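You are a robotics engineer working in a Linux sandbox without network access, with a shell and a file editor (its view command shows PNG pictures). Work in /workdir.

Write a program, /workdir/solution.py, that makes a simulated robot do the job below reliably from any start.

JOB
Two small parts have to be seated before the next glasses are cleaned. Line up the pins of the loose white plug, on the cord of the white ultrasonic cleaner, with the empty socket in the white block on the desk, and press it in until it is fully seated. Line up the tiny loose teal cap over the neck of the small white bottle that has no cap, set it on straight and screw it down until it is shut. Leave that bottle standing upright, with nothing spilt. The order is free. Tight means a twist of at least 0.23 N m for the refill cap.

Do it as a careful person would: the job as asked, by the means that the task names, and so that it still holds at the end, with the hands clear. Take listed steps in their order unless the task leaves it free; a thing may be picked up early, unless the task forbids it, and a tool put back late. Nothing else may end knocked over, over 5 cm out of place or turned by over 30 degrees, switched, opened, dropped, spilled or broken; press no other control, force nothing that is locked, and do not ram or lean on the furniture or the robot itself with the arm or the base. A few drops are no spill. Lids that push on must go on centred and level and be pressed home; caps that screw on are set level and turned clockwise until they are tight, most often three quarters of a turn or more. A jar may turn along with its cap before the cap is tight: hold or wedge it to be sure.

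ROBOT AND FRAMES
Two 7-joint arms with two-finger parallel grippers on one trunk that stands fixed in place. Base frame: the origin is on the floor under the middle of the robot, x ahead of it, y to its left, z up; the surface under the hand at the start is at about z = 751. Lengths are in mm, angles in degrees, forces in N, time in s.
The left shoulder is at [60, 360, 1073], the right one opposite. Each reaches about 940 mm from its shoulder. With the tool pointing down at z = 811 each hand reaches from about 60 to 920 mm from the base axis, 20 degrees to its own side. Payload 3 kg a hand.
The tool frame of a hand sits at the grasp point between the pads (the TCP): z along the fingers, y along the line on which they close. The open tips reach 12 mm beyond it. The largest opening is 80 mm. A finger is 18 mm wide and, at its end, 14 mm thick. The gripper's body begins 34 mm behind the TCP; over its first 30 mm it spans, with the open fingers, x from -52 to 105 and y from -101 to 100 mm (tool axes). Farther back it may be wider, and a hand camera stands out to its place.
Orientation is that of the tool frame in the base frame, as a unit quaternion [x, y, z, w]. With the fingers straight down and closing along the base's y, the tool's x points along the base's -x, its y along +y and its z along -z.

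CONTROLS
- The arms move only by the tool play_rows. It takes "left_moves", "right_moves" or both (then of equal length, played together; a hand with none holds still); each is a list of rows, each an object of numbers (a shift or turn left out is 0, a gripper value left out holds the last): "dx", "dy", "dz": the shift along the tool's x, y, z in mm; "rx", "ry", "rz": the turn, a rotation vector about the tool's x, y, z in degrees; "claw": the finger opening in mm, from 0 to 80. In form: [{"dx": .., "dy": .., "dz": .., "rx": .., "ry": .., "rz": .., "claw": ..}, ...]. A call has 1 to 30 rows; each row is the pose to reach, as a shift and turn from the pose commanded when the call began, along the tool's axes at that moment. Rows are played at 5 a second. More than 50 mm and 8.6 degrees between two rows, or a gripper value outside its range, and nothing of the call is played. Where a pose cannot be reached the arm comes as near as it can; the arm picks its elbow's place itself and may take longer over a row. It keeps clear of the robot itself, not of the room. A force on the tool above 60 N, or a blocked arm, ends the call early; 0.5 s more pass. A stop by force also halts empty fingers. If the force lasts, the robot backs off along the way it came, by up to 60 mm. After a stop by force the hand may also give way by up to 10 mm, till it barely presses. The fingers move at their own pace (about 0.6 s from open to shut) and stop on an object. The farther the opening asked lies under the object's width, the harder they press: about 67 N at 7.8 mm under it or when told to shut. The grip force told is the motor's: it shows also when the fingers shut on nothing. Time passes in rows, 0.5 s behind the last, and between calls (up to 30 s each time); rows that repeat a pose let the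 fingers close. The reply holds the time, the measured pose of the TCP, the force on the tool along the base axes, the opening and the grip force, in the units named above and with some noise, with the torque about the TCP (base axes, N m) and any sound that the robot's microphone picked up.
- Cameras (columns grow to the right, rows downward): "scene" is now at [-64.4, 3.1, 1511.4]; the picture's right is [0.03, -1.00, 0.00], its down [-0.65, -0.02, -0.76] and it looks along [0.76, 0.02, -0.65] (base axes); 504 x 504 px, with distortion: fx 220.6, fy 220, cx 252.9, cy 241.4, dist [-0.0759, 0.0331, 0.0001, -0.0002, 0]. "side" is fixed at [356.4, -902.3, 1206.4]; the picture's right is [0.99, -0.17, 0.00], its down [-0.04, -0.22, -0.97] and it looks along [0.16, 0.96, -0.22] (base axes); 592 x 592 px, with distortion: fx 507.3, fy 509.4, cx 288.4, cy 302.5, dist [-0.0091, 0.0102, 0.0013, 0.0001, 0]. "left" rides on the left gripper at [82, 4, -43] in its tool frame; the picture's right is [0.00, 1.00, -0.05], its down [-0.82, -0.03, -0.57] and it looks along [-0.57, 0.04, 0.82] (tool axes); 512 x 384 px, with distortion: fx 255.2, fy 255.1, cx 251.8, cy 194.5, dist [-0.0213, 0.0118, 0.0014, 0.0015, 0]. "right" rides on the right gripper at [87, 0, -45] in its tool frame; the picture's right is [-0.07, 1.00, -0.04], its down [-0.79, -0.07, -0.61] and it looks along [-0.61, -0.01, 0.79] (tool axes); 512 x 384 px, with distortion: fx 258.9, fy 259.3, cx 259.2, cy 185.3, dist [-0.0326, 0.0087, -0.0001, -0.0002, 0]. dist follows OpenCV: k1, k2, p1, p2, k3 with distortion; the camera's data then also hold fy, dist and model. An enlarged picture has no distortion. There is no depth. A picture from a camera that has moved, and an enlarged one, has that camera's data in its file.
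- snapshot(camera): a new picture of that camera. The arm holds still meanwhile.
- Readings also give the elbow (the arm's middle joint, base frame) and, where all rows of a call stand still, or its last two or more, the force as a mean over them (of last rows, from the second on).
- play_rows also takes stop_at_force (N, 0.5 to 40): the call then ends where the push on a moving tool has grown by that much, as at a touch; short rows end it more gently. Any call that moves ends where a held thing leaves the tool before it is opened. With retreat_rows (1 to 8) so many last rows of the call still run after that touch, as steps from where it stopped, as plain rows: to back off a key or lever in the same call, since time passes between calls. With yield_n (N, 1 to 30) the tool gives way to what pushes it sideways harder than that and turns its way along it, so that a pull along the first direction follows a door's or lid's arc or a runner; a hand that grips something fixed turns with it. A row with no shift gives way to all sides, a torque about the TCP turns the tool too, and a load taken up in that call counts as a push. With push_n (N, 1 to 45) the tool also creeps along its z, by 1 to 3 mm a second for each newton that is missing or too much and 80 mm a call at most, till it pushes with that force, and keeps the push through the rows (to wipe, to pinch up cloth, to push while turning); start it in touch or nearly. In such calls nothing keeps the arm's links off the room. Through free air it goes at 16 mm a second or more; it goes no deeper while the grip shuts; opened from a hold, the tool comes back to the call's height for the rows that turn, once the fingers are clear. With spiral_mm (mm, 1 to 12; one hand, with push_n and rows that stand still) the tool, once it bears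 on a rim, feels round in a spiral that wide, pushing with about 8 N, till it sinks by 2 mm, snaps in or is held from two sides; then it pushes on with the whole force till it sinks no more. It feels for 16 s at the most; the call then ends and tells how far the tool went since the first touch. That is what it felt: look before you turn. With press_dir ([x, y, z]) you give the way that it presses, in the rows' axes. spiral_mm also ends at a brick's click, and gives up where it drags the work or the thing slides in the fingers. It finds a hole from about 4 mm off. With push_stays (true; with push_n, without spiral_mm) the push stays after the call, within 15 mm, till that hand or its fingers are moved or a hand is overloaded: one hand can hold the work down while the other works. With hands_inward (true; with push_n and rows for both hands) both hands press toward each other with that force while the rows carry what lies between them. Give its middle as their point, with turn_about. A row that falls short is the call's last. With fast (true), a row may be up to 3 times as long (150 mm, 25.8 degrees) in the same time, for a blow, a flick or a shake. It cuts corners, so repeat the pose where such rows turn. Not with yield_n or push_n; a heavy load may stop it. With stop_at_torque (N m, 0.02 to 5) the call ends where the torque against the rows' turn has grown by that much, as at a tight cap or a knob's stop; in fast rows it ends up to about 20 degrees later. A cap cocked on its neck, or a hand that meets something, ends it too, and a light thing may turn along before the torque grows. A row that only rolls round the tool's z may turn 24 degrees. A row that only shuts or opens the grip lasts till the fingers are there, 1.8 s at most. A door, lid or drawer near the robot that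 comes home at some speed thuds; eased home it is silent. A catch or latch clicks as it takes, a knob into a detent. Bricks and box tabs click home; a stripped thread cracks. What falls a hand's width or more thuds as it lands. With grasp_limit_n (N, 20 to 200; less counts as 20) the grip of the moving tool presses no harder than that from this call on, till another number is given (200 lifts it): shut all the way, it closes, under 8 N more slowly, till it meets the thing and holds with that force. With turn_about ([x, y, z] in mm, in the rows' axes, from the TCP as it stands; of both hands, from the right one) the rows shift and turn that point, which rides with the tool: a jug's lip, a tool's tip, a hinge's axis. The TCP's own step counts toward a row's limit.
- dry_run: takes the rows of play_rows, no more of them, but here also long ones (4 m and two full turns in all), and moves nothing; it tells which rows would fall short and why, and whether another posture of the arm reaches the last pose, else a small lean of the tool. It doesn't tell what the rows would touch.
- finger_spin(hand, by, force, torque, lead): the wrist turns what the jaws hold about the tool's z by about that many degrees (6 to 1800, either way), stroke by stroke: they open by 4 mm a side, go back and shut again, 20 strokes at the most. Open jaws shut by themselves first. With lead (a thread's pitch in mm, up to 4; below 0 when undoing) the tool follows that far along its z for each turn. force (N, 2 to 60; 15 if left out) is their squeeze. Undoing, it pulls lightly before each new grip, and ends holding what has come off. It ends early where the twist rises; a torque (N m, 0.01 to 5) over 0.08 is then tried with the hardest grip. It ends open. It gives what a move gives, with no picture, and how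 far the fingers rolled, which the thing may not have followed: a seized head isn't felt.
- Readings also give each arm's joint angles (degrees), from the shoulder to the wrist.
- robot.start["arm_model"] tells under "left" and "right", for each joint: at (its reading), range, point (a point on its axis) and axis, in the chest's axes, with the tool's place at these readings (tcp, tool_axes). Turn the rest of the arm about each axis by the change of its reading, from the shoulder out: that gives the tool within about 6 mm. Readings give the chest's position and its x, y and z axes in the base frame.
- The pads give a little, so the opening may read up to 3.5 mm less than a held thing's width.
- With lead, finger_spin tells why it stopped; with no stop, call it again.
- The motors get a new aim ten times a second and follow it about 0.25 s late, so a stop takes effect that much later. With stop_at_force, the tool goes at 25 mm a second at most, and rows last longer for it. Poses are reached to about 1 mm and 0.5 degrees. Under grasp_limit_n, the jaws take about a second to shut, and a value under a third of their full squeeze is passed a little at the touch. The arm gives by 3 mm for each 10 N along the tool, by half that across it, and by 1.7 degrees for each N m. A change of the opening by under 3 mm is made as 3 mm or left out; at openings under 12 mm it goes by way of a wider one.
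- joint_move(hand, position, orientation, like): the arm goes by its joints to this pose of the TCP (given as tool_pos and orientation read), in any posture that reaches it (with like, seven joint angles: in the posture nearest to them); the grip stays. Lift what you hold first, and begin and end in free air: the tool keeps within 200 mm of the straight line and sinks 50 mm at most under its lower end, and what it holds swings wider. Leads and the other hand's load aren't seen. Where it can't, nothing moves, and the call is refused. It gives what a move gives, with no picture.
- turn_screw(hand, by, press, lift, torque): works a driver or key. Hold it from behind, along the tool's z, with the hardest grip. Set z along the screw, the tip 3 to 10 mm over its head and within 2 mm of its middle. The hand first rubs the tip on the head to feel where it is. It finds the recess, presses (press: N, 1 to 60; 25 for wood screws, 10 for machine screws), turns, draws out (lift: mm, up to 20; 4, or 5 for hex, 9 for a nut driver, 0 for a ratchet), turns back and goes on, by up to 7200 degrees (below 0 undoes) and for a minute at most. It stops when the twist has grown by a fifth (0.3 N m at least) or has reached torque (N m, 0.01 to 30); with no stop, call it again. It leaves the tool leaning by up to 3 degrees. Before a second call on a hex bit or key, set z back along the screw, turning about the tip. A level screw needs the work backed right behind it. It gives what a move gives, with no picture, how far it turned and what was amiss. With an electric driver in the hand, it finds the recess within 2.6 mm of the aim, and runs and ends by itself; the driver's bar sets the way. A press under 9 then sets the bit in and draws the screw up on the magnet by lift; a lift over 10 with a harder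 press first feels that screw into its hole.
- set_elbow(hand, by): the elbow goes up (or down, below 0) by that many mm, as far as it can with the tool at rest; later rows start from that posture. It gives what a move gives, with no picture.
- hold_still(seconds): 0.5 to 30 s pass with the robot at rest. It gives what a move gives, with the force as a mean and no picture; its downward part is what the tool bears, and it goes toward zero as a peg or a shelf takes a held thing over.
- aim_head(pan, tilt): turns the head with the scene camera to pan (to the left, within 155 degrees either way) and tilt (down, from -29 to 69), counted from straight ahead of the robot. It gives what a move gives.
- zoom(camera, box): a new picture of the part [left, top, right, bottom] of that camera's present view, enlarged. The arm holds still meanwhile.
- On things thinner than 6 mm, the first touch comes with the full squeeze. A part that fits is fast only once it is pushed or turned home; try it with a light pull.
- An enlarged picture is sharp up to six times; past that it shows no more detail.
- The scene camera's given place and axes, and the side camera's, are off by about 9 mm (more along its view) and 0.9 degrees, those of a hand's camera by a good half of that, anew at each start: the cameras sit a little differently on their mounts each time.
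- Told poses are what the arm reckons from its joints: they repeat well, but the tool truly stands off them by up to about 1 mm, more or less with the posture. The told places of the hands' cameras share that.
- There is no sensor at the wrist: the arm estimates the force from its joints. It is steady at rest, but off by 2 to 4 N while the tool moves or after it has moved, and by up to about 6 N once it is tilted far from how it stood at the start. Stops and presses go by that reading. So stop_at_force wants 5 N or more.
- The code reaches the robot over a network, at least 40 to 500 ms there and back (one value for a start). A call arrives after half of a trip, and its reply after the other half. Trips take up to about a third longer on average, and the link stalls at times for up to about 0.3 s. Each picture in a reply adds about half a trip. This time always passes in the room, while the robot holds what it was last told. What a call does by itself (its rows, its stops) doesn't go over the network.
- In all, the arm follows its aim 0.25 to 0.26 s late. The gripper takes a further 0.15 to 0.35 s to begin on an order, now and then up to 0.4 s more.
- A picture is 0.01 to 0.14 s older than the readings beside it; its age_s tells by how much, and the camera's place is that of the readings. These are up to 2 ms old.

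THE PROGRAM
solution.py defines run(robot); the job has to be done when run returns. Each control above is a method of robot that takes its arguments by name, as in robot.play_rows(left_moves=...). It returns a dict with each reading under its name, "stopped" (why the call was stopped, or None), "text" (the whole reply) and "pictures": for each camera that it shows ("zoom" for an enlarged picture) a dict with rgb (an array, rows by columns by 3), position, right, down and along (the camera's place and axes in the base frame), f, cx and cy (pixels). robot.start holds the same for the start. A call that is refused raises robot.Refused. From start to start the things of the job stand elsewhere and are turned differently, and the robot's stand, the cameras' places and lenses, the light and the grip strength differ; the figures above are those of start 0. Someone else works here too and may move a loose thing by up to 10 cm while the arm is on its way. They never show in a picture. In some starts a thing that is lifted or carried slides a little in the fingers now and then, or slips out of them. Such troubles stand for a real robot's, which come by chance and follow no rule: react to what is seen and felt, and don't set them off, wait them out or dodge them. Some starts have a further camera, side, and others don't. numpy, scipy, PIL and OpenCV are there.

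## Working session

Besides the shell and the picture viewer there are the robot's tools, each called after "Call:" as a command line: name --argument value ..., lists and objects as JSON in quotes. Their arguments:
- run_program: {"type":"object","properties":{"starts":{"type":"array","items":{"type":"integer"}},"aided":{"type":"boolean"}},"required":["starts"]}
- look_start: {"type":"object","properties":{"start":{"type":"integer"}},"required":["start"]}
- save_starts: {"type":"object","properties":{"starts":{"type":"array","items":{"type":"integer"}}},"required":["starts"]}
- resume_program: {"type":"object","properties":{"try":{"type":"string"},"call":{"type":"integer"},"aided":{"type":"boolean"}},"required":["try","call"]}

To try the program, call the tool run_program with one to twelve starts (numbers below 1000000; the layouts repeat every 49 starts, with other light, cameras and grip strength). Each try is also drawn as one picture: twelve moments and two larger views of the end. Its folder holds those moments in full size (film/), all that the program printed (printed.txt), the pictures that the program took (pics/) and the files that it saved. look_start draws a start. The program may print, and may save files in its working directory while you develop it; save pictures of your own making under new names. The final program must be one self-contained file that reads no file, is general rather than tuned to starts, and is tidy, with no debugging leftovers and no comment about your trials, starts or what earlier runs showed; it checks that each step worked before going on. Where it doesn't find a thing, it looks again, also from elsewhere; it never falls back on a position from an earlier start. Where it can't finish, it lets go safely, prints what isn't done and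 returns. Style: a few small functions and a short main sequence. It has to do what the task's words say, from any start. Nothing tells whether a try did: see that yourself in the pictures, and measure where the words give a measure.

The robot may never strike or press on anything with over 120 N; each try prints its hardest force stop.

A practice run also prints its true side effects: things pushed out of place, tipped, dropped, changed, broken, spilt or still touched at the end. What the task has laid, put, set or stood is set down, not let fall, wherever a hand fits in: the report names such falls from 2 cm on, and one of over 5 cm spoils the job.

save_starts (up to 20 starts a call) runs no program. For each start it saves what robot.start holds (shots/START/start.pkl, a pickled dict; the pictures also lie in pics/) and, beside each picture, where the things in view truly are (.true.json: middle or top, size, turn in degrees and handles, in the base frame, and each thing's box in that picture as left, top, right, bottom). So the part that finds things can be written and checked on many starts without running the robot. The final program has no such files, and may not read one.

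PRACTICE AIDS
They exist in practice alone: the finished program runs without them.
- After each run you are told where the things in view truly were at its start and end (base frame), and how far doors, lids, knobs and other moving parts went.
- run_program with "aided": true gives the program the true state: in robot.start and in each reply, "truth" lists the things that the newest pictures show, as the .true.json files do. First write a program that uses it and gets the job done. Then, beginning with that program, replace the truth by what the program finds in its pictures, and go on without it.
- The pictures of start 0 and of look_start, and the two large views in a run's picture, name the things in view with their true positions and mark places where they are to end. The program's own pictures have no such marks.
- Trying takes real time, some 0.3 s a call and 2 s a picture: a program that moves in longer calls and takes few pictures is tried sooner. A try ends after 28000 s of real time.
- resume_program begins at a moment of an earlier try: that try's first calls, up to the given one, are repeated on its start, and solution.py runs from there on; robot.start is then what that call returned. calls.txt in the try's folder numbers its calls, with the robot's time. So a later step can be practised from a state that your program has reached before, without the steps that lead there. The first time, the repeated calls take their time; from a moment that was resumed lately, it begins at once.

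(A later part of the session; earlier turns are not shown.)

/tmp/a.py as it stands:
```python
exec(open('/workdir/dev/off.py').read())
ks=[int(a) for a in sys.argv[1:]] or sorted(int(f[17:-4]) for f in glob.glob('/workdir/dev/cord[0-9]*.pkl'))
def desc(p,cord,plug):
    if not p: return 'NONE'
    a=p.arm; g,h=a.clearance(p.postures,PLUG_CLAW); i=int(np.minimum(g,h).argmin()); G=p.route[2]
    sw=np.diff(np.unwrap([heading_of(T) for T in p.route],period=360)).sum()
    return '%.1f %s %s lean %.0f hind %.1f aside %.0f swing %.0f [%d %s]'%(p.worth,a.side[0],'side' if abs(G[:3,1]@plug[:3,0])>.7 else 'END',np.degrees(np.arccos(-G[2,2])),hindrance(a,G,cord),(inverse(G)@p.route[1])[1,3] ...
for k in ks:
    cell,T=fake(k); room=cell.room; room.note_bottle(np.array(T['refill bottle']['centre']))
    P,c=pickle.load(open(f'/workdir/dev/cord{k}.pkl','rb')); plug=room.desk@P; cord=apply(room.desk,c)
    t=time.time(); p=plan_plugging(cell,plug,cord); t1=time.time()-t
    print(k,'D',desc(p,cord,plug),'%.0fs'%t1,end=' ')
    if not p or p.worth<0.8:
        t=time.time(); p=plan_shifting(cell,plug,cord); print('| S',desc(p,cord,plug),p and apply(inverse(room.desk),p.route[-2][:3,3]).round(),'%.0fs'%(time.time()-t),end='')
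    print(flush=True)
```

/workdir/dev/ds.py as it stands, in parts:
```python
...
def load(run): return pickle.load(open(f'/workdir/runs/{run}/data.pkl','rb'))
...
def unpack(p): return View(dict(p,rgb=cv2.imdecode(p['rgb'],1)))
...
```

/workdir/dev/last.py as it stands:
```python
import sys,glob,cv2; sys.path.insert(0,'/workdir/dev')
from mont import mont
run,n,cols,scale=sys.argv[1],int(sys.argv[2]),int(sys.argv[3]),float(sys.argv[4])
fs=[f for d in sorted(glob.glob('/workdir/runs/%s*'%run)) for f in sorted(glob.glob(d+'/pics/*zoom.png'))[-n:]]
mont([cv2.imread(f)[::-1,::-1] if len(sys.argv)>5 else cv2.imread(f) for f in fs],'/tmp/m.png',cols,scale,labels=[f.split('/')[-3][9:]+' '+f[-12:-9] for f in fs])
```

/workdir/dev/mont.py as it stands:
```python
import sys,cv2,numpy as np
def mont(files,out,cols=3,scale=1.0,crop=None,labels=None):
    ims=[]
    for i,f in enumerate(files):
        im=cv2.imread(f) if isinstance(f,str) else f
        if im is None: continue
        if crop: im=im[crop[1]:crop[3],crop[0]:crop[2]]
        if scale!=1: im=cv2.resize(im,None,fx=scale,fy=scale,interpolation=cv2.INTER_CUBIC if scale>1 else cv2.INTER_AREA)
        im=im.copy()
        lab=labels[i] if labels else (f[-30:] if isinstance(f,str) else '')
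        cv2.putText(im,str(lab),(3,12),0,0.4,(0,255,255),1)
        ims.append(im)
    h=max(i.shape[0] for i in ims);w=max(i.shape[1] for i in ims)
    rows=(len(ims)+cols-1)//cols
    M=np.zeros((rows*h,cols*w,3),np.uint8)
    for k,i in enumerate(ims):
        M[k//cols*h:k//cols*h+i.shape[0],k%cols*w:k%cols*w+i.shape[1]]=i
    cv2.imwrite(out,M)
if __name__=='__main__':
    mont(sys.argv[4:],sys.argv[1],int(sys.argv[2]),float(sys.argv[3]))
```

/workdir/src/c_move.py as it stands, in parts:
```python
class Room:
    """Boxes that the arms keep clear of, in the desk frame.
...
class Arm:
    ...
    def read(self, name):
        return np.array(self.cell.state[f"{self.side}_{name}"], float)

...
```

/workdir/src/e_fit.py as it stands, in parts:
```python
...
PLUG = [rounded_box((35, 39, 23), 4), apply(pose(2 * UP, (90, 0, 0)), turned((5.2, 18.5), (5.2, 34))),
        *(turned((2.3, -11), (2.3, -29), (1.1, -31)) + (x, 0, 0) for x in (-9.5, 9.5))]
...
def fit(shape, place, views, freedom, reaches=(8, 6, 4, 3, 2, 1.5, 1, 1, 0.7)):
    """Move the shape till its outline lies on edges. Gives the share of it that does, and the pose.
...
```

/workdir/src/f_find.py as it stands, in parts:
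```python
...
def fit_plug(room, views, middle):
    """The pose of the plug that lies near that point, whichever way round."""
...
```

```bash
cd /workdir && cat dev/s3.py; cat dev/off.py | head -60; cat dev/hd.py | head -50; cat dev/t15.py dev/mkr.sh; grep -E "^   #(19[0-9]|2[0-5][0-9]) " runs/091_start557/long.txt | cut -c1-170
```

```text
# s3.py RUN...: one line per plug move, and top views of each state
exec(open('/workdir/dev/ds.py').read())
import re
ims=[]; N=8
def top(P,c):
    im=np.full((230,200,3),40,np.uint8); im[-1]=im[:,-1]=128
    px=lambda p:np.c_[(320-p[:,1])/2,(80-p[:,0])/2].astype(np.int32)
    for n in ('cleaner','block','glasses','shelf'): cv2.rectangle(im,*map(tuple,px(np.array(Room().boxes[n]))),(90,90,90))
    for j,part in sorted(enumerate(PLUG),key=lambda a:apply(P,a[1])[:,2].mean()): cv2.fillConvexPoly(im,cv2.convexHull(px(apply(P,part))),(255,255,255) if j<2 else (200,100,255))
    for i in np.argsort(c[:,2]): cv2.circle(im,tuple(px(c)[i]),1,cv2.applyColorMap(np.uint8([[min(255,max(0,c[i,2]*2+30))]]),cv2.COLORMAP_JET)[0,0].tolist(),-1)
    return im
for r in runs(*sys.argv[1:]):
    if not os.path.exists(f"/workdir/runs/{r}/data.pkl"): continue
    D=load(r); out=r+':'; L=open(f'/workdir/runs/{r}/long.txt').read().split('\n'); gap=''
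    for l in L:
        m=re.search(r' gap ([\d.]+) ',l)
        if m: gap=m[1]
        for pat,fmt in ((r'#(\d+) fit_plug .*z\[.* (\S+) *\].*share (\S+)','\n  #{} z{} fit {}'),(r'plan_(pl|sh|st|d|h)\w+ Plan\((\S+) (\w)',' {}({}{})'),(r'plan_.*(\{.*\})','{}'),(r'heard: (snap|thud)',' *{}*'),(r'in hand (\S+)',' h{}'),(r'aloft (\S+)',' a{}'),(r'confirm plug (\S+)',' c{}'),(r'TROUBLE \S+ (.{0,24})',' !{} g'+gap),(r'(shift|drag|insert|press)_plug  ',' {}'),(r'^  (touch|spiral|in) ([-\d.]+) ',' {}{}'),(r'CLEANER moved (.*)','\n  cleaner {}'),(r'^(Traceback|REFUSED)',' {}'),(r'^NOTE (.*)',' {}')):
            m=re.search(pat,l)
            if m: out+=fmt.format(*m.groups())
        m=re.search(r'unwinding (\S+)\.\d+ off (\S+) score (\S+)',l)
        if m and ' turn ' not in out.split('\n')[-1]: out+=' turn {} off {} sc {}'.format(*m.groups())
    print(out)
    row=[label(top(inverse(D['desk'])@e['plug'],apply(inverse(D['desk']),e['r'])),r[9:]+':%d'%i) for i,e in enumerate(D.get("cord",[])) if "plug" in e][:int(os.environ.get("N",8))]
    ims+=row+[np.zeros((2,2),np.uint8)]*0
sheet(ims,N)
import sys,glob,pickle,os,time
sys.path.insert(0,'/workdir/dev')
from truth import things
exec(''.join(open(f).read() for f in sorted(glob.glob('/workdir/src/[a-y]_*.py'))))
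np.set_printoptions(precision=2,suppress=True,linewidth=220)
class Fake:
    def __init__(s,k): s.start=pickle.load(open(f'/workdir/shots/{k}/start.pkl','rb'))
def fake(k):
    cell=Cell(Fake(k)); T=things(k); S=T['socket']
    cell.room.desk=pose(S['centre'],(0,0,S['yaw']+90))@pose((-11,0,-80))
    for a in (cell.left,cell.right):
        Q,ok=a.kin.solve(a.read('joint angles')[None],a.rest[None]); setq(a,Q[0])
    return cell,T
def setq(a,q):
    T=a.kin.chain(np.array(q,float)[None])[0,6]@a.kin.tool; s=a.cell.state
    s[a.side+'_joint angles']=q; s[a.side+'_tool_pos']=T[:3,3]; s[a.side+'_orientation']=Rotation.from_matrix(T[:3,:3]).as_quat()
def why(a,q,claw,n=3):
    c,r=a.kin.spheres(q[None],claw); c=c[:,:-3]; r=r[:-3]; L=apply(inverse(a.cell.room.desk),c[0]); o=[]
    g=L[:,2]-r; o.append((g.min().round(),'floor',int(g.argmin())))
    for name,(lo,hi) in a.cell.room.boxes.items():
        g=length(L-np.clip(L,lo,hi))-r; o.append((g.min().round(),name,int(g.argmin())))
    return ' '.join('%s#%d:%d'%(b,c,a) for a,b,c in sorted(o)[:n])
RAISED=(0,13,17,20,22,27,28,32,33,37,43,44,47)
def guess_plug(k,T):
    t=T['ultrasonic cleaner plug']; tilt=t['tilt']*(-1 if k in RAISED else 1)
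    return pose(t['centre'],t['yaw']*UP)@pose(turn=(tilt,0,0))@pose(9.5*UP)
import sys
ARGS=sys.argv[1:]
__name__='x'
exec(open('/workdir/dev/a.py').read())
OFFERS=eval(os.environ.get("OF","OFFERS")); OFFER_SPOTS=eval(os.environ.get("SP","OFFER_SPOTS"))
for st in ARGS:
    cell,plug,cord=state(st); DBG=[]; t=time.time()
    r=plan_handing(cell,plug,cord); P=inverse(cell.room.desk)@plug
    print(st[-6:],P[:2,3].round(),'nose %.0f roll %.0f'%(bearing(P[:3,1]),np.degrees(np.arctan2(-plug[2,0],plug[2,2]))),r and '%.1f %s %.1f %.1f'%(r.give.worth,_pd(r.give,0,plug,cord),r.hold.worth,r.worth),'%.0fs'%(time.time()-t),'\n    '+'\n    '.join('|'.join(' '.join('   -' if w is None else '%4.1f'%w for w in d[3]) for d in DBG[i:i+len(OFFERS)]) for i in range(0,len(DBG),len(OFFERS))) if os.environ.get('V') else '',flush=True)
def run(robot):
    cell=resumed(robot,DESK,CORR); cell.room.boxes['bottle']=BOTTLE0
    def go():
        cell.park(); h=plan_handing(cell,PLUG0,CORD0); hand_over(h,PLUG0)
        press_plug(cell); cell.park()
    attempt(go); finish(cell)
#!/bin/bash
# mkr.sh test-file run-folder [index of the plug state]
cd /workdir; dev/mk.sh $1
python - $2 ${3:-0} >> solution.py <<'PY'
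import sys,pickle
D=pickle.load(open(f'/workdir/runs/{sys.argv[1]}/data.pkl','rb'))
print('DESK=',D['desk'].tolist()); print('CORR=',{k:v.tolist() for k,v in D['corr'].items()})
if 'cord' in D:
    e=D['cord'][int(sys.argv[2])]; print('BOTTLE0=',[[float(x) for x in p] for p in e['boxes']['bottle']])
    if 'plug' in e: print('PLUG0=np.array(',e['plug'].tolist(),')'); print('CORD0=np.array(',e['r'].round(1).tolist(),')')
PY
   #190 play_ r 339.5 [591.3, -1.8, 777.2] F [0.1, -1.9, 0.5] Tz -0.04 0.13 gap 52.0 0.0 [ 64.  47. -22. 106. 110.   4. -12.]  
   #191 play_ r 340.9 [592.0, -1.4, 779.2] F [-0.7, -1.4, 0.5] Tz -0.04 -0.09 gap 52.0 0.0 [ 64.  47. -22. 106. 109.   3. -12.]  
   #192 play_ r 342.2 [592.2, -1.3, 778.2] F [-0.7, -1.4, 0.7] Tz -0.04 -0.07 gap 52.0 0.1 [ 63.  47. -22. 106. 108.   3. -11.]  
   #193 play_ r 344.1 [592.1, -1.1, 778.3] F [-0.6, -1.1, 0.3] Tz -0.05 -0.06 gap 39.3 59.2 [ 63.  47. -21. 106. 107.   3. -11.]  
   #194 play_ r 345.1 [592.1, -1.1, 778.3] F [-0.6, -1.1, 0.2] Tz -0.05 -0.06 gap 39.3 58.4 [ 63.  47. -21. 106. 107.   3. -11.]  
   #195 play_ r 346.4 [591.8, -0.9, 797.2] F [-1.0, -0.6, -2.4] Tz -0.06 -0.2 gap 39.3 59.2 [ 63.  44. -21. 108. 106.   3. -10.]  
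   #196 play_ r 348.5 [565.9, 17.4, 827.4] F [0.6, -1.5, -1.9] Tz -0.11 -0.07 gap 39.3 59.0 [ 77.  45. -43. 106.  42.  46.  51.]  
   #197 play_ r 350.8 [556.6, 22.2, 827.2] F [0.9, -1.4, 0.4] Tz -0.21 -0.16 gap 39.3 58.5 [ 72.  41. -37. 108.  35.  43.  16.]  
   #198 play_ r 352.9 [547.7, 28.4, 827.2] F [1.0, -3.8, 0.3] Tz -0.19 -0.14 gap 39.3 58.8 [ 67.  37. -30. 110.  28.  40. -22.]  
   #199 play_ r 355.1 [538.8, 34.5, 827.0] F [0.5, -4.6, 0.2] Tz -0.11 -0.1 gap 39.3 58.8 [ 62.  35. -23. 111.  21.  38. -57.]  
   #200 play_ r 358.8 [508.5, 65.7, 967.9] F [-1.2, 3.2, -7.9] Tz 0.03 -0.48 gap 39.3 59.1 [  17.   25.   13.  130.  127.   82. -148.]  
   #201 play_ l 360.9 [400.3, 480.1, 1200.2] F [0.5, 0.5, -0.7] Tz 0.03 -0.47 gap 38.2 0.0 [ -6. -37. -10. 134.  -6.  82. -13.]  
   #202 joint l 363.2 [419.0, 394.5, 1107.4] F [-1.0, 0.2, -0.9] Tz -0.16 -0.46 gap 38.2 0.0 [ -1. -24. -19. 139.  26.  85. -27.]  
   #203 joint l 365.0 [475.9, 287.5, 1081.6] F [-0.8, -2.3, -3.3] Tz -0.21 -0.35 gap 38.2 0.1 [ -6.  -8. -10. 138.  59.  91. -38.]  
   #204 joint l 366.7 [529.2, 202.0, 984.7] F [-1.0, -2.3, -3.2] Tz -0.04 -0.37 gap 38.2 0.1 [ -8.  19.   2. 130.  78.  96. -44.]  
   #205 zoom left
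   #206 zoom right
   #207 play_ l 371.4 [520.7, 135.6, 983.9] F [-0.6, -2.6, -3.6] Tz -0.03 -0.32 gap 38.2 0.2 [ -4.  18.   6. 133.  86.  91. -44.] {'stop_at_force': 12} 
   #208 play_ l 372.3 [520.7, 135.6, 983.8] F [-0.9, -2.5, -3.7] Tz 0.0 -0.31 gap 38.2 0.0 [ -4.  18.   6. 133.  86.  91. -44.]  
   #209 zoom left
   #210 zoom right
   #211 play_ l 375.5 [517.6, 103.5, 983.6] F [0.1, -2.8, -2.8] Tz -0.18 -0.3 gap 38.2 0.0 [ -2.  18.   8. 133.  89.  88. -45.] {'stop_at_force': 12} 
   #212 play_ l 376.5 [517.5, 103.7, 984.8] F [-0.6, -2.0, -3.2] Tz -0.08 -0.32 gap 38.2 0.1 [ -2.  17.   8. 133.  89.  88. -45.]  
   #213 play_ l 377.8 [517.8, 104.4, 983.4] F [0.9, -2.6, -4.9] Tz -0.25 -0.32 gap 38.2 0.0 [ -2.  17.   8. 133.  90.  88. -44.]  
   #214 play_ l 379.2 [516.7, 103.6, 983.3] F [-1.4, -3.2, -3.7] Tz -0.01 -0.32 gap 38.2 0.0 [ -2.  18.   8. 133.  89.  88. -45.]  
   #215 play_ l 380.6 [518.1, 103.7, 984.0] F [-1.7, -2.6, -3.4] Tz 0.09 -0.26 gap 38.2 0.2 [ -2.  17.   8. 133.  90.  88. -44.]  
   #216 play_ l 381.9 [518.1, 103.8, 984.0] F [-1.7, -2.5, -3.2] Tz 0.08 -0.28 gap 22.6 59.0 [ -2.  17.   8. 133.  90.  88. -44.]  
   #217 play_ r 383.3 [508.3, 65.7, 967.9] F [-2.7, 2.7, -3.5] Tz 0.05 -0.31 gap 56.2 0.1 [  17.   25.   13.  130.  127.   82. -148.]  
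   #218 play_ r 385.7 [492.0, -31.2, 948.1] F [-0.5, 2.8, -3.1] Tz 0.02 -0.34 gap 56.4 0.0 [  10.   23.    7.  140.  117.   91. -150.]  
   #219 zoom left
   #220 zoom right
   #221 joint r 389.4 [485.1, -27.7, 1024.5] F [-0.5, 2.3, -4.2] Tz 0.04 -0.17 gap 56.4 0.1 [   9.    7.   11.  146.  124.   82. -109.]  
   #222 joint r 391.6 [460.0, -16.6, 997.9] F [-1.2, 4.0, -1.7] Tz -0.02 -0.28 gap 56.4 0.0 [ 16.  -3.  18. 152. 149.  55. -59.]  
   #223 play_ r 393.0 [460.2, -16.7, 997.9] F [-1.2, 3.9, -1.7] Tz -0.05 -0.29 gap 52.3 0.0 [ 16.  -3.  18. 152. 149.  55. -60.]  
   #224 zoom right
   #225 play_ r 397.2 [493.9, 39.7, 988.2] F [-3.2, 0.2, -1.0] Tz -0.16 -0.48 gap 52.3 0.1 [ 18.   8.  20. 140. 153.  51. -64.] {'stop_at_force': 12} 
   #226 play_ r 398.2 [493.8, 39.6, 989.3] F [-3.0, 0.3, -1.9] Tz -0.14 -0.46 gap 52.3 0.1 [ 18.   7.  20. 140. 153.  51. -64.]  
   #227 play_ r 399.5 [494.0, 40.6, 988.3] F [-2.7, 0.6, -2.1] Tz -0.13 -0.45 gap 52.3 0.2 [ 18.   8.  20. 140. 154.  51. -64.]  
   #228 play_ r 400.9 [494.2, 39.4, 989.4] F [-2.9, 1.1, -2.5] Tz -0.17 -0.35 gap 52.3 0.1 [ 18.   7.  20. 140. 152.  51. -63.]  
   #229 play_ r 402.2 [493.6, 40.2, 988.9] F [-2.7, 0.5, -3.2] Tz -0.13 -0.36 gap 52.3 0.0 [ 18.   8.  20. 140. 153.  52. -64.]  
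   #230 play_ r 403.2 [493.7, 40.1, 989.0] F [-2.5, 0.5, -3.4] Tz -0.12 -0.33 gap 52.3 0.1 [ 18.   8.  20. 140. 153.  52. -64.] {'stop_at_force': 12} 
   #231 play_ r 404.2 [494.9, 40.3, 987.8] F [-3.0, 1.1, -2.5] Tz -0.04 -0.45 gap 52.3 0.0 [ 18.   8.  20. 140. 153.  51. -64.]  
   #232 play_ r 405.5 [493.4, 39.6, 989.1] F [-2.8, 1.4, -2.6] Tz -0.07 -0.47 gap 52.3 0.0 [ 18.   7.  20. 140. 153.  52. -64.]  
   #233 play_ r 406.9 [494.2, 39.7, 989.4] F [-3.9, 0.8, -2.7] Tz 0.0 -0.59 gap 52.3 0.0 [ 18.   7.  20. 140. 153.  51. -64.]  
   #234 play_ r 408.3 [493.5, 40.1, 988.6] F [-2.7, 0.1, -2.5] Tz -0.05 -0.51 gap 52.3 0.0 [ 18.   8.  20. 140. 153.  52. -64.]  
   #235 zoom right
   #236 play_ r 411.0 [512.2, 67.9, 984.1] F [-3.2, 0.3, -2.6] Tz -0.11 -0.39 gap 52.3 0.1 [ 19.  13.  20. 134. 154.  49. -66.] {'stop_at_force': 12} 
   #237 play_ r 412.0 [510.7, 67.4, 984.9] F [-2.4, 0.9, -3.7] Tz -0.14 -0.48 gap 52.3 0.1 [ 19.  12.  20. 134. 154.  49. -66.]  
   #238 play_ r 413.4 [510.8, 67.4, 984.8] F [-2.1, 1.9, -3.1] Tz -0.13 -0.42 gap 52.3 0.1 [ 19.  12.  20. 134. 154.  49. -66.]  
   #239 play_ r 414.8 [511.8, 68.4, 984.9] F [-1.6, 1.4, -1.8] Tz -0.09 -0.35 gap 52.3 0.0 [ 19.  13.  20. 133. 154.  50. -65.]  
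   #240 play_ r 416.1 [510.9, 67.5, 984.9] F [-1.9, 1.0, -2.0] Tz -0.09 -0.36 gap 52.3 0.1 [ 19.  12.  20. 134. 154.  49. -66.]  
   #241 play_ r 417.5 [510.9, 67.4, 984.9] F [-2.2, 0.8, -2.0] Tz -0.11 -0.34 gap 35.9 59.2 [ 19.  12.  20. 134. 154.  49. -66.]  
   #242 play_ r 418.4 [510.9, 67.4, 984.9] F [-2.2, 0.9, -1.8] Tz -0.1 -0.35 gap 35.9 59.3 [ 19.  12.  20. 134. 154.  49. -66.]  
   #243 play_ l 419.8 [518.2, 104.1, 984.8] F [-0.6, -3.2, -4.5] Tz -0.16 -0.25 gap 55.6 0.1 [ -2.  17.   8. 133.  90.  87. -44.]  
   #244 play_ l 422.1 [526.7, 203.6, 983.9] F [-0.6, -4.1, -4.3] Tz -0.15 -0.29 gap 55.6 0.1 [ -9.  18.   2. 131.  79.  96. -44.]  
   #245 joint l 424.3 [498.1, 299.0, 1046.6] F [-0.8, -3.8, -3.6] Tz -0.23 -0.24 gap 55.6 0.0 [-10.  -4.  -3. 135.  55.  84. -30.]  
   #246 joint l 426.0 [430.4, 391.6, 1106.5] F [-1.2, -1.6, -2.2] Tz -0.08 -0.34 gap 55.6 0.0 [-11. -21.  -6. 135.  22.  86. -18.]  
   #247 joint l 427.6 [400.2, 480.2, 1200.4] F [-0.6, -0.6, -1.6] Tz -0.07 -0.48 gap 55.6 0.0 [-10. -36.  -7. 134.  -4.  82. -15.]  
   #248 play_ r 428.9 [511.3, 67.9, 1004.8] F [-2.7, 2.9, -3.1] Tz -0.08 -0.51 gap 35.9 59.2 [ 19.  10.  21. 133. 154.  47. -64.]  
   #249 play_ r 432.3 [514.2, 74.8, 827.2] F [0.8, -1.9, 1.2] Tz -0.08 -0.1 gap 35.9 59.2 [ 56.  34. -13. 109.  12.  37.  42.]  
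   #250 play_ r 434.9 [522.4, 60.4, 827.4] F [-0.1, -0.4, 0.9] Tz -0.1 0.01 gap 35.9 59.2 [ 42.  33.   0. 110.   1.  37. -15.]  
   #251 play_ r 437.4 [530.9, 48.2, 826.6] F [-0.2, -0.8, -1.4] Tz -0.15 -0.01 gap 35.9 59.3 [ 30.  33.  11. 111. -10.  37. -72.]  
   #252 play_ r 440.0 [539.0, 34.4, 827.0] F [-0.8, -1.1, -1.3] Tz -0.12 -0.06 gap 36.1 58.8 [  18.   35.   22.  111.  -20.   38. -132.]  
   #253 play_ r 443.9 [717.9, -65.2, 826.2] F [-5.0, 2.8, -2.5] Tz -0.09 -0.28 gap 35.9 58.9 [  48.   46.  -24.   99. -140.   24.  -10.]  
   #254 zoom right
   #255 play_ r 445.9 [739.6, -64.5, 824.9] F [-4.3, 0.5, -3.1] Tz -0.09 -0.02 gap 35.9 59.0 [  46.   49.  -24.   94. -139.   23.  -11.]  
   #256 play_ r 447.3 [740.4, -64.1, 824.4] F [-3.4, 0.6, -1.4] Tz -0.11 0.02 gap 35.9 59.0 [  46.   49.  -24.   94. -140.   23.  -10.]  
   #257 play_ r 448.7 [741.3, -64.4, 825.2] F [-2.8, 0.4, -0.9] Tz -0.1 -0.06 gap 35.9 58.9 [  46.   49.  -24.   94. -139.   22.  -12.]  
   #258 play_ r 450.0 [740.6, -64.9, 824.7] F [-3.3, 0.2, -1.0] Tz -0.11 -0.24 gap 35.9 58.7 [  46.   49.  -24.   94. -139.   23.  -11.]  
   #259 play_ r 453.4 [760.2, -63.7, 824.5] F [-9.8, -1.5, 0.0] Tz -0.1 -0.09 gap 35.9 59.1 [  44.   52.  -25.   88. -139.   20.  -11.] {'stop_at_force': 8} 
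```

```bash
cd /workdir && python dev/s3.py 091_start557 088_start 2>&1 | grep -A3 -E "557|459|508" | cut -c1-250; python dev/s3.py 091_start557 091_start539 >/dev/null; cp /tmp/m.png /tmp/m2.png; python dev/last.py 091_start557 1 1 1.5; python -c "
import pickle
D=pickle.load(open('runs/091_start557/data.pkl','rb'))
last=None
for i,t in enumerate(D['truth']['ultrasonic cleaner']):
    k=(tuple(t['centre']),t['yaw'])
    if k!=last: print(i,k)
    last=k
"; for d in runs/0[6-9]*_start*; do s=${d##*start}; if [ $((s%49)) = 18 ]; then echo $d $(grep -E "CLEANER" $d/log.txt) $(grep -oE '\{.*\}' $d/log.txt); fi; done
```

```text
091_start557:
  #92 z0.88 fit 0.92 h(-2.11h){END l31 r-12 h0.0 a-0 w119} sh(0.45l){END l31 r-12 h0.0 a-0 w-50} c0.87 c0.9 shift
  #164 z0.86 fit 0.92 h(-2.61h){END l32 r-12 h0.0 a0 w124} c0.94 c0.96 a0.84 a0.84 a0.86 c0.93 c0.91 h0.98 touch7.2 in5.8 insert touch12.5 *snap* press CAP [ 0.  0. 48.] PLUG [-14.   0.   0.]
  cleaner [  8. -51.   0.]
--
088_start459:
  #93 z0.95 fit 0.95 h(-0.66h){END l30 r-24 h0.0 a-0 w96} c0.87 c0.89 a0.91 a0.96 a0.93 c0.96 c0.98 h0.96 touch20.8 spiral14.8 in14.8 insert touch14.7 *snap* press
  cleaner [0. 0. 0.]
088_start461:
0 ((576.0, 321.0, 785.0), -87.0)
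83 ((578.0, 296.0, 785.0), -91.0)
142 ((575.0, 293.0, 785.0), -93.0)
190 ((571.0, 291.0, 785.0), -95.0)
191 ((570.0, 290.0, 785.0), -96.0)
195 ((575.0, 283.0, 785.0), -95.0)
196 ((576.0, 281.0, 785.0), -94.0)
197 ((580.0, 275.0, 785.0), -92.0)
201 ((584.0, 270.0, 785.0), -91.0)
runs/060_start263 CLEANER moved [ 5. -90. 0.] {END l53 r-50 h0.0 a-0 w-62} {END l53 r-50 h0.0 a-0 w-38} {END l54 r-50 h0.0 a-0 w-38}
runs/062_start263 CLEANER moved [0. 0. 0.] {side l28 r0 h0.0 a0 w90} {side l36 r42 h0.0 a0 w124} {'push_n': 15, 'spiral_mm': 5} {'push_n': 15, 'spiral_mm': 5} {'push_n': 15, 'spiral_mm': 5} {side l9 r-0 h0.0 a0 w50}
runs/064_start263 CLEANER moved [0. 0. 0.]
runs/065_start263 CLEANER moved [0. 0. 0.] {END l44 r-40 h0.0 a-0 w60} {END l10 r-60 h0.0 a0 w60}
runs/066_start263 CLEANER moved [0. 0. 0.] {END l44 r-40 h0.0 a-0 w90} {side l29 r-0 h0.0 a0 w200}
runs/067_start263 CLEANER moved [0. 0. 0.] {END l30 r-24 h0.0 a0 w135} {side l19 r0 h0.0 a0 w183}
runs/068_start263 CLEANER moved [0. 0. 0.] {END l30 r-24 h0.0 a0 w100} {side l8 r0 h0.0 a0 w186}
runs/069_start263 CLEANER moved [0. 0. 0.] {END l29 r-24 h0.0 a0 w106} {side l12 r0 h0.0 a0 w192}
runs/071_start312 CLEANER moved [0. 0. 0.] {END l30 r-24 h0.0 a-0 w106} {side l11 r0 h0.0 a-0 w194} {'push_n': 15, 'spiral_mm': 5} {'push_n': 15, 'spiral_mm': 5}
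runs/085_start459 CLEANER moved [ 13. -67. 0.] {END l30 r-24 h0.0 a-0 w116}
runs/086_start459 CLEANER moved [ 10. -63. 0.] {END l30 r-24 h0.0 a0 w116}
runs/088_start459 CLEANER moved [0. 0. 0.] {END l30 r-24 h0.0 a-0 w96} {'push_n': 15, 'spiral_mm': 5}
runs/091_start557 CLEANER moved [ 8. -51. 0.] {END l31 r-12 h0.0 a-0 w119} {END l31 r-12 h0.0 a-0 w-50} {END l32 r-12 h0.0 a0 w124}
```

View /tmp/m.png

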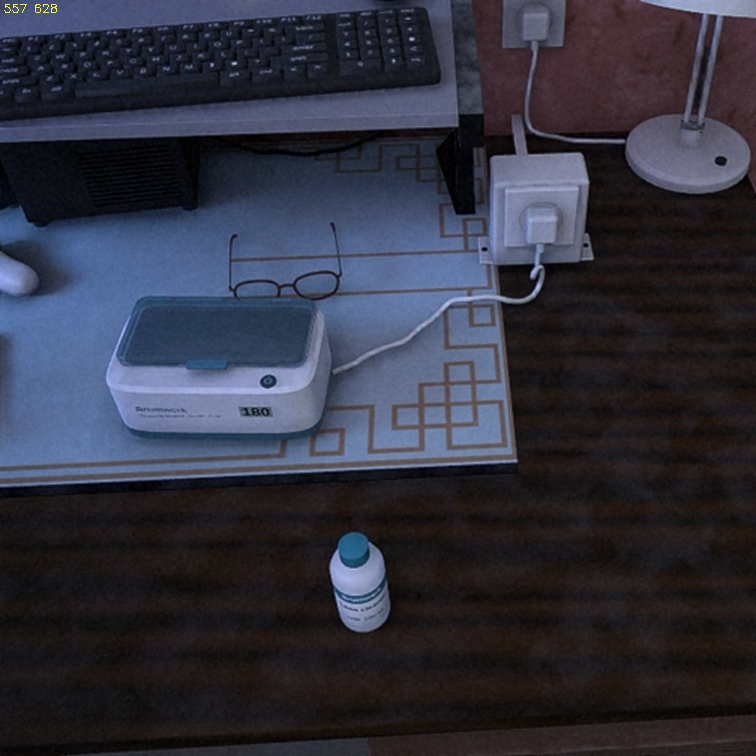

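View /tmp/m2.png

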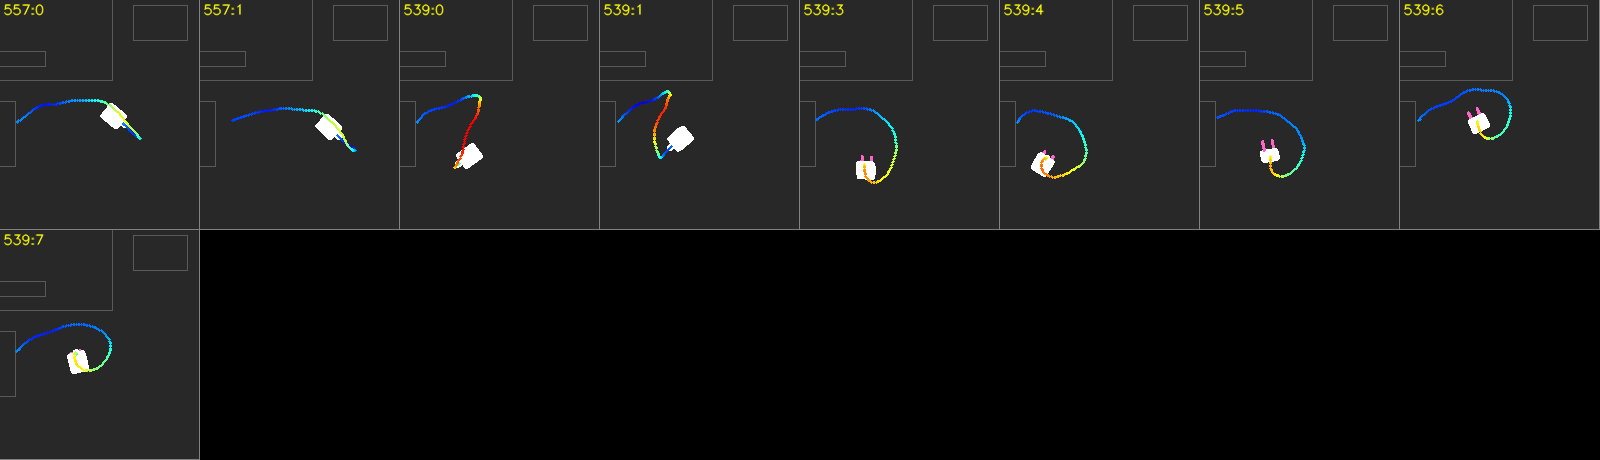

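```bash
cd /workdir && cat dev/ds.py dev/a.py; cat > /tmp/e.py <<'E'
exec(open('/workdir/dev/ds.py').read())
D=load('091_start556'); room=Room(); room.desk=D['desk']
for e in D['fit_plug'][2:9]:
    views=[unpack(v) for v in e['views']]; o=[]
    for i in range(4):
        try: fit_plug(room,views,e['middle'])
        except Failed: pass
        o.append('%.2f'%fit_plug.last.share)
    print(e['middle']-e['r'][1][:3,3],'%.2f'%e['r'][0],o,'body at truth %.2f'%fit(PLUG[:1],e['r'][1],views,(5,5,5,12,12,12),(4,3,3)).share,flush=True)
E
python /tmp/e.py
```

```text
exec(open('/workdir/dev/off.py').read())
from mont import mont
def load(run): return pickle.load(open(f'/workdir/runs/{run}/data.pkl','rb'))
def bgr(v): return np.ascontiguousarray(np.clip(v.rgb if isinstance(v,View) else v['rgb'],0,255).astype(np.uint8)[...,::-1])
def calib(D):
    v=View(D['scene_socket'][0]); px=find_holes(v,831); P=v.on_level(px,831); sights=[('scene',v,px)]
    for cam,tag in (('left','left_socket'),('right','socket')):
        for p in D[tag]:
            v=View(p); sights.append((cam,v,find_holes(v,831)))
    return calibrate(sights,pose(P.mean(0)-[0,0,80]))
def draw(v,shape,place,half=None):
    im=bgr(v); im=np.clip(im*(200/np.percentile(im,98)),0,255).astype(np.uint8)
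    for p in outline(shape,place,v)[1]: cv2.circle(im,tuple((p*8).round().astype(int)),6,(0,0,255),-1,cv2.LINE_AA,3)
    if half:
        c=v.project(place[:3,3]); r=int(half*v.scale(place[:3,3])); im=cv2.resize(cv2.getRectSubPix(im,(2*r,2*r),tuple(c.round())),(300,300),interpolation=cv2.INTER_CUBIC)
    return im
def unpack(p): return View(dict(p,rgb=cv2.imdecode(p['rgb'],1)))
def runs(*pats): return [os.path.basename(d) for p in pats for d in sorted(glob.glob('/workdir/runs/%s*'%p))]
def sheet(ims,cols,out='/tmp/m.png'):
    h=max(i.shape[0] for i in ims); w=max(i.shape[1] for i in ims); rows=-(-len(ims)//cols); M=np.zeros((rows*h,cols*w,3),np.uint8)
    for k,i in enumerate(ims):
        if i.ndim==2: i=np.dstack([np.clip(i,0,255).astype(np.uint8)]*3)
        M[k//cols*h:k//cols*h+i.shape[0],k%cols*w:k%cols*w+i.shape[1]]=i
    cv2.imwrite(out,M)
def label(im,t): cv2.putText(im,t,(3,14),0,0.45,(0,255,255),1,cv2.LINE_AA); return im
# a.py K | RUN:idx ... offline planner
exec(open('/workdir/dev/ds.py').read())
src=open('/workdir/dev/aid.py').read(); exec(src[src.index('def _pd'):src.index("trace('plan_plugging'")])
ks=sys.argv[1:] or sorted((f[17:-4] for f in glob.glob('/workdir/dev/cord[0-9]*.pkl')),key=int)
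def desc(p,cord,plug):
    if not p: return 'NONE'
    a=p.arm; g,h=a.clearance(p.postures,44); i=int(np.minimum(g,h).argmin())
    return '%.1f %s %s [%d %s]'%(p.worth,a.side[0],_pd(p,0,plug,cord),i,why(a,p.postures[i],44,1))
def state(k):
    if ':' in k:
        r,i=k.split(':'); D=load(r); e=[e for e in D['cord'] if 'plug' in e][int(i)]; cell,T=fake(int(r.split('start')[1])%49)
        cell.room.desk=D['desk']; cell.room.boxes['bottle']=e['boxes']['bottle']; return cell,e['plug'],e['r']
    cell,T=fake(int(k)); room=cell.room; room.note_bottle(np.array(T['refill bottle']['centre']))
    P,c=pickle.load(open(f'/workdir/dev/cord{k}.pkl','rb')); return cell,room.desk@P,apply(room.desk,c)
if __name__=='__main__':
  for k in ks:
    cell,plug,cord=state(k); room=cell.room
    t=time.time(); p=plan_plugging(cell,plug,cord); t1=time.time()-t
    out='%s roll %.0f D %s %.0fs'%(k,np.degrees(np.arctan2(-plug[2,0],plug[2,2])),desc(p,cord,plug),t1)
    if (not p or p.worth<0) and os.environ.get('S'):
        if os.environ['S']=='1': t=time.time(); p=plan_shifting(cell,plug,cord); out+=' | S %s %s %.0fs'%(desc(p,cord,plug),p and apply(inverse(room.desk),p.route[-2][:3,3]).round(),time.time()-t)
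        if is_hooked(plug,cord): t=time.time(); out+=' | U %s %.0fs'%(desc(plan_stretching(cell,plug,cord),cord,plug),time.time()-t)
    print(out,flush=True)
[-12.61   5.9    7.76] 0.89 ['0.89', '0.89', '0.69', '0.89'] body at truth 0.88
[-14.28   2.39   9.15] 0.85 ['0.85', '0.85', '0.86', '0.57'] body at truth 0.92
[-11.4   -1.2    7.56] 0.88 ['0.88', '0.88', '0.88', '0.88'] body at truth 0.87
[-8.96  2.27  7.39] 0.86 ['0.86', '0.86', '0.86', '0.86'] body at truth 0.86
[-13.18   1.83   7.7 ] 0.90 ['0.90', '0.90', '0.90', '0.62'] body at truth 0.92
[-14.07   0.11   9.97] 0.90 ['0.58', '0.58', '0.64', '0.90'] body at truth 0.90
[-14.11  -0.12   9.94] 0.91 ['0.91', '0.91', '0.91', '0.80'] body at truth 0.89
```

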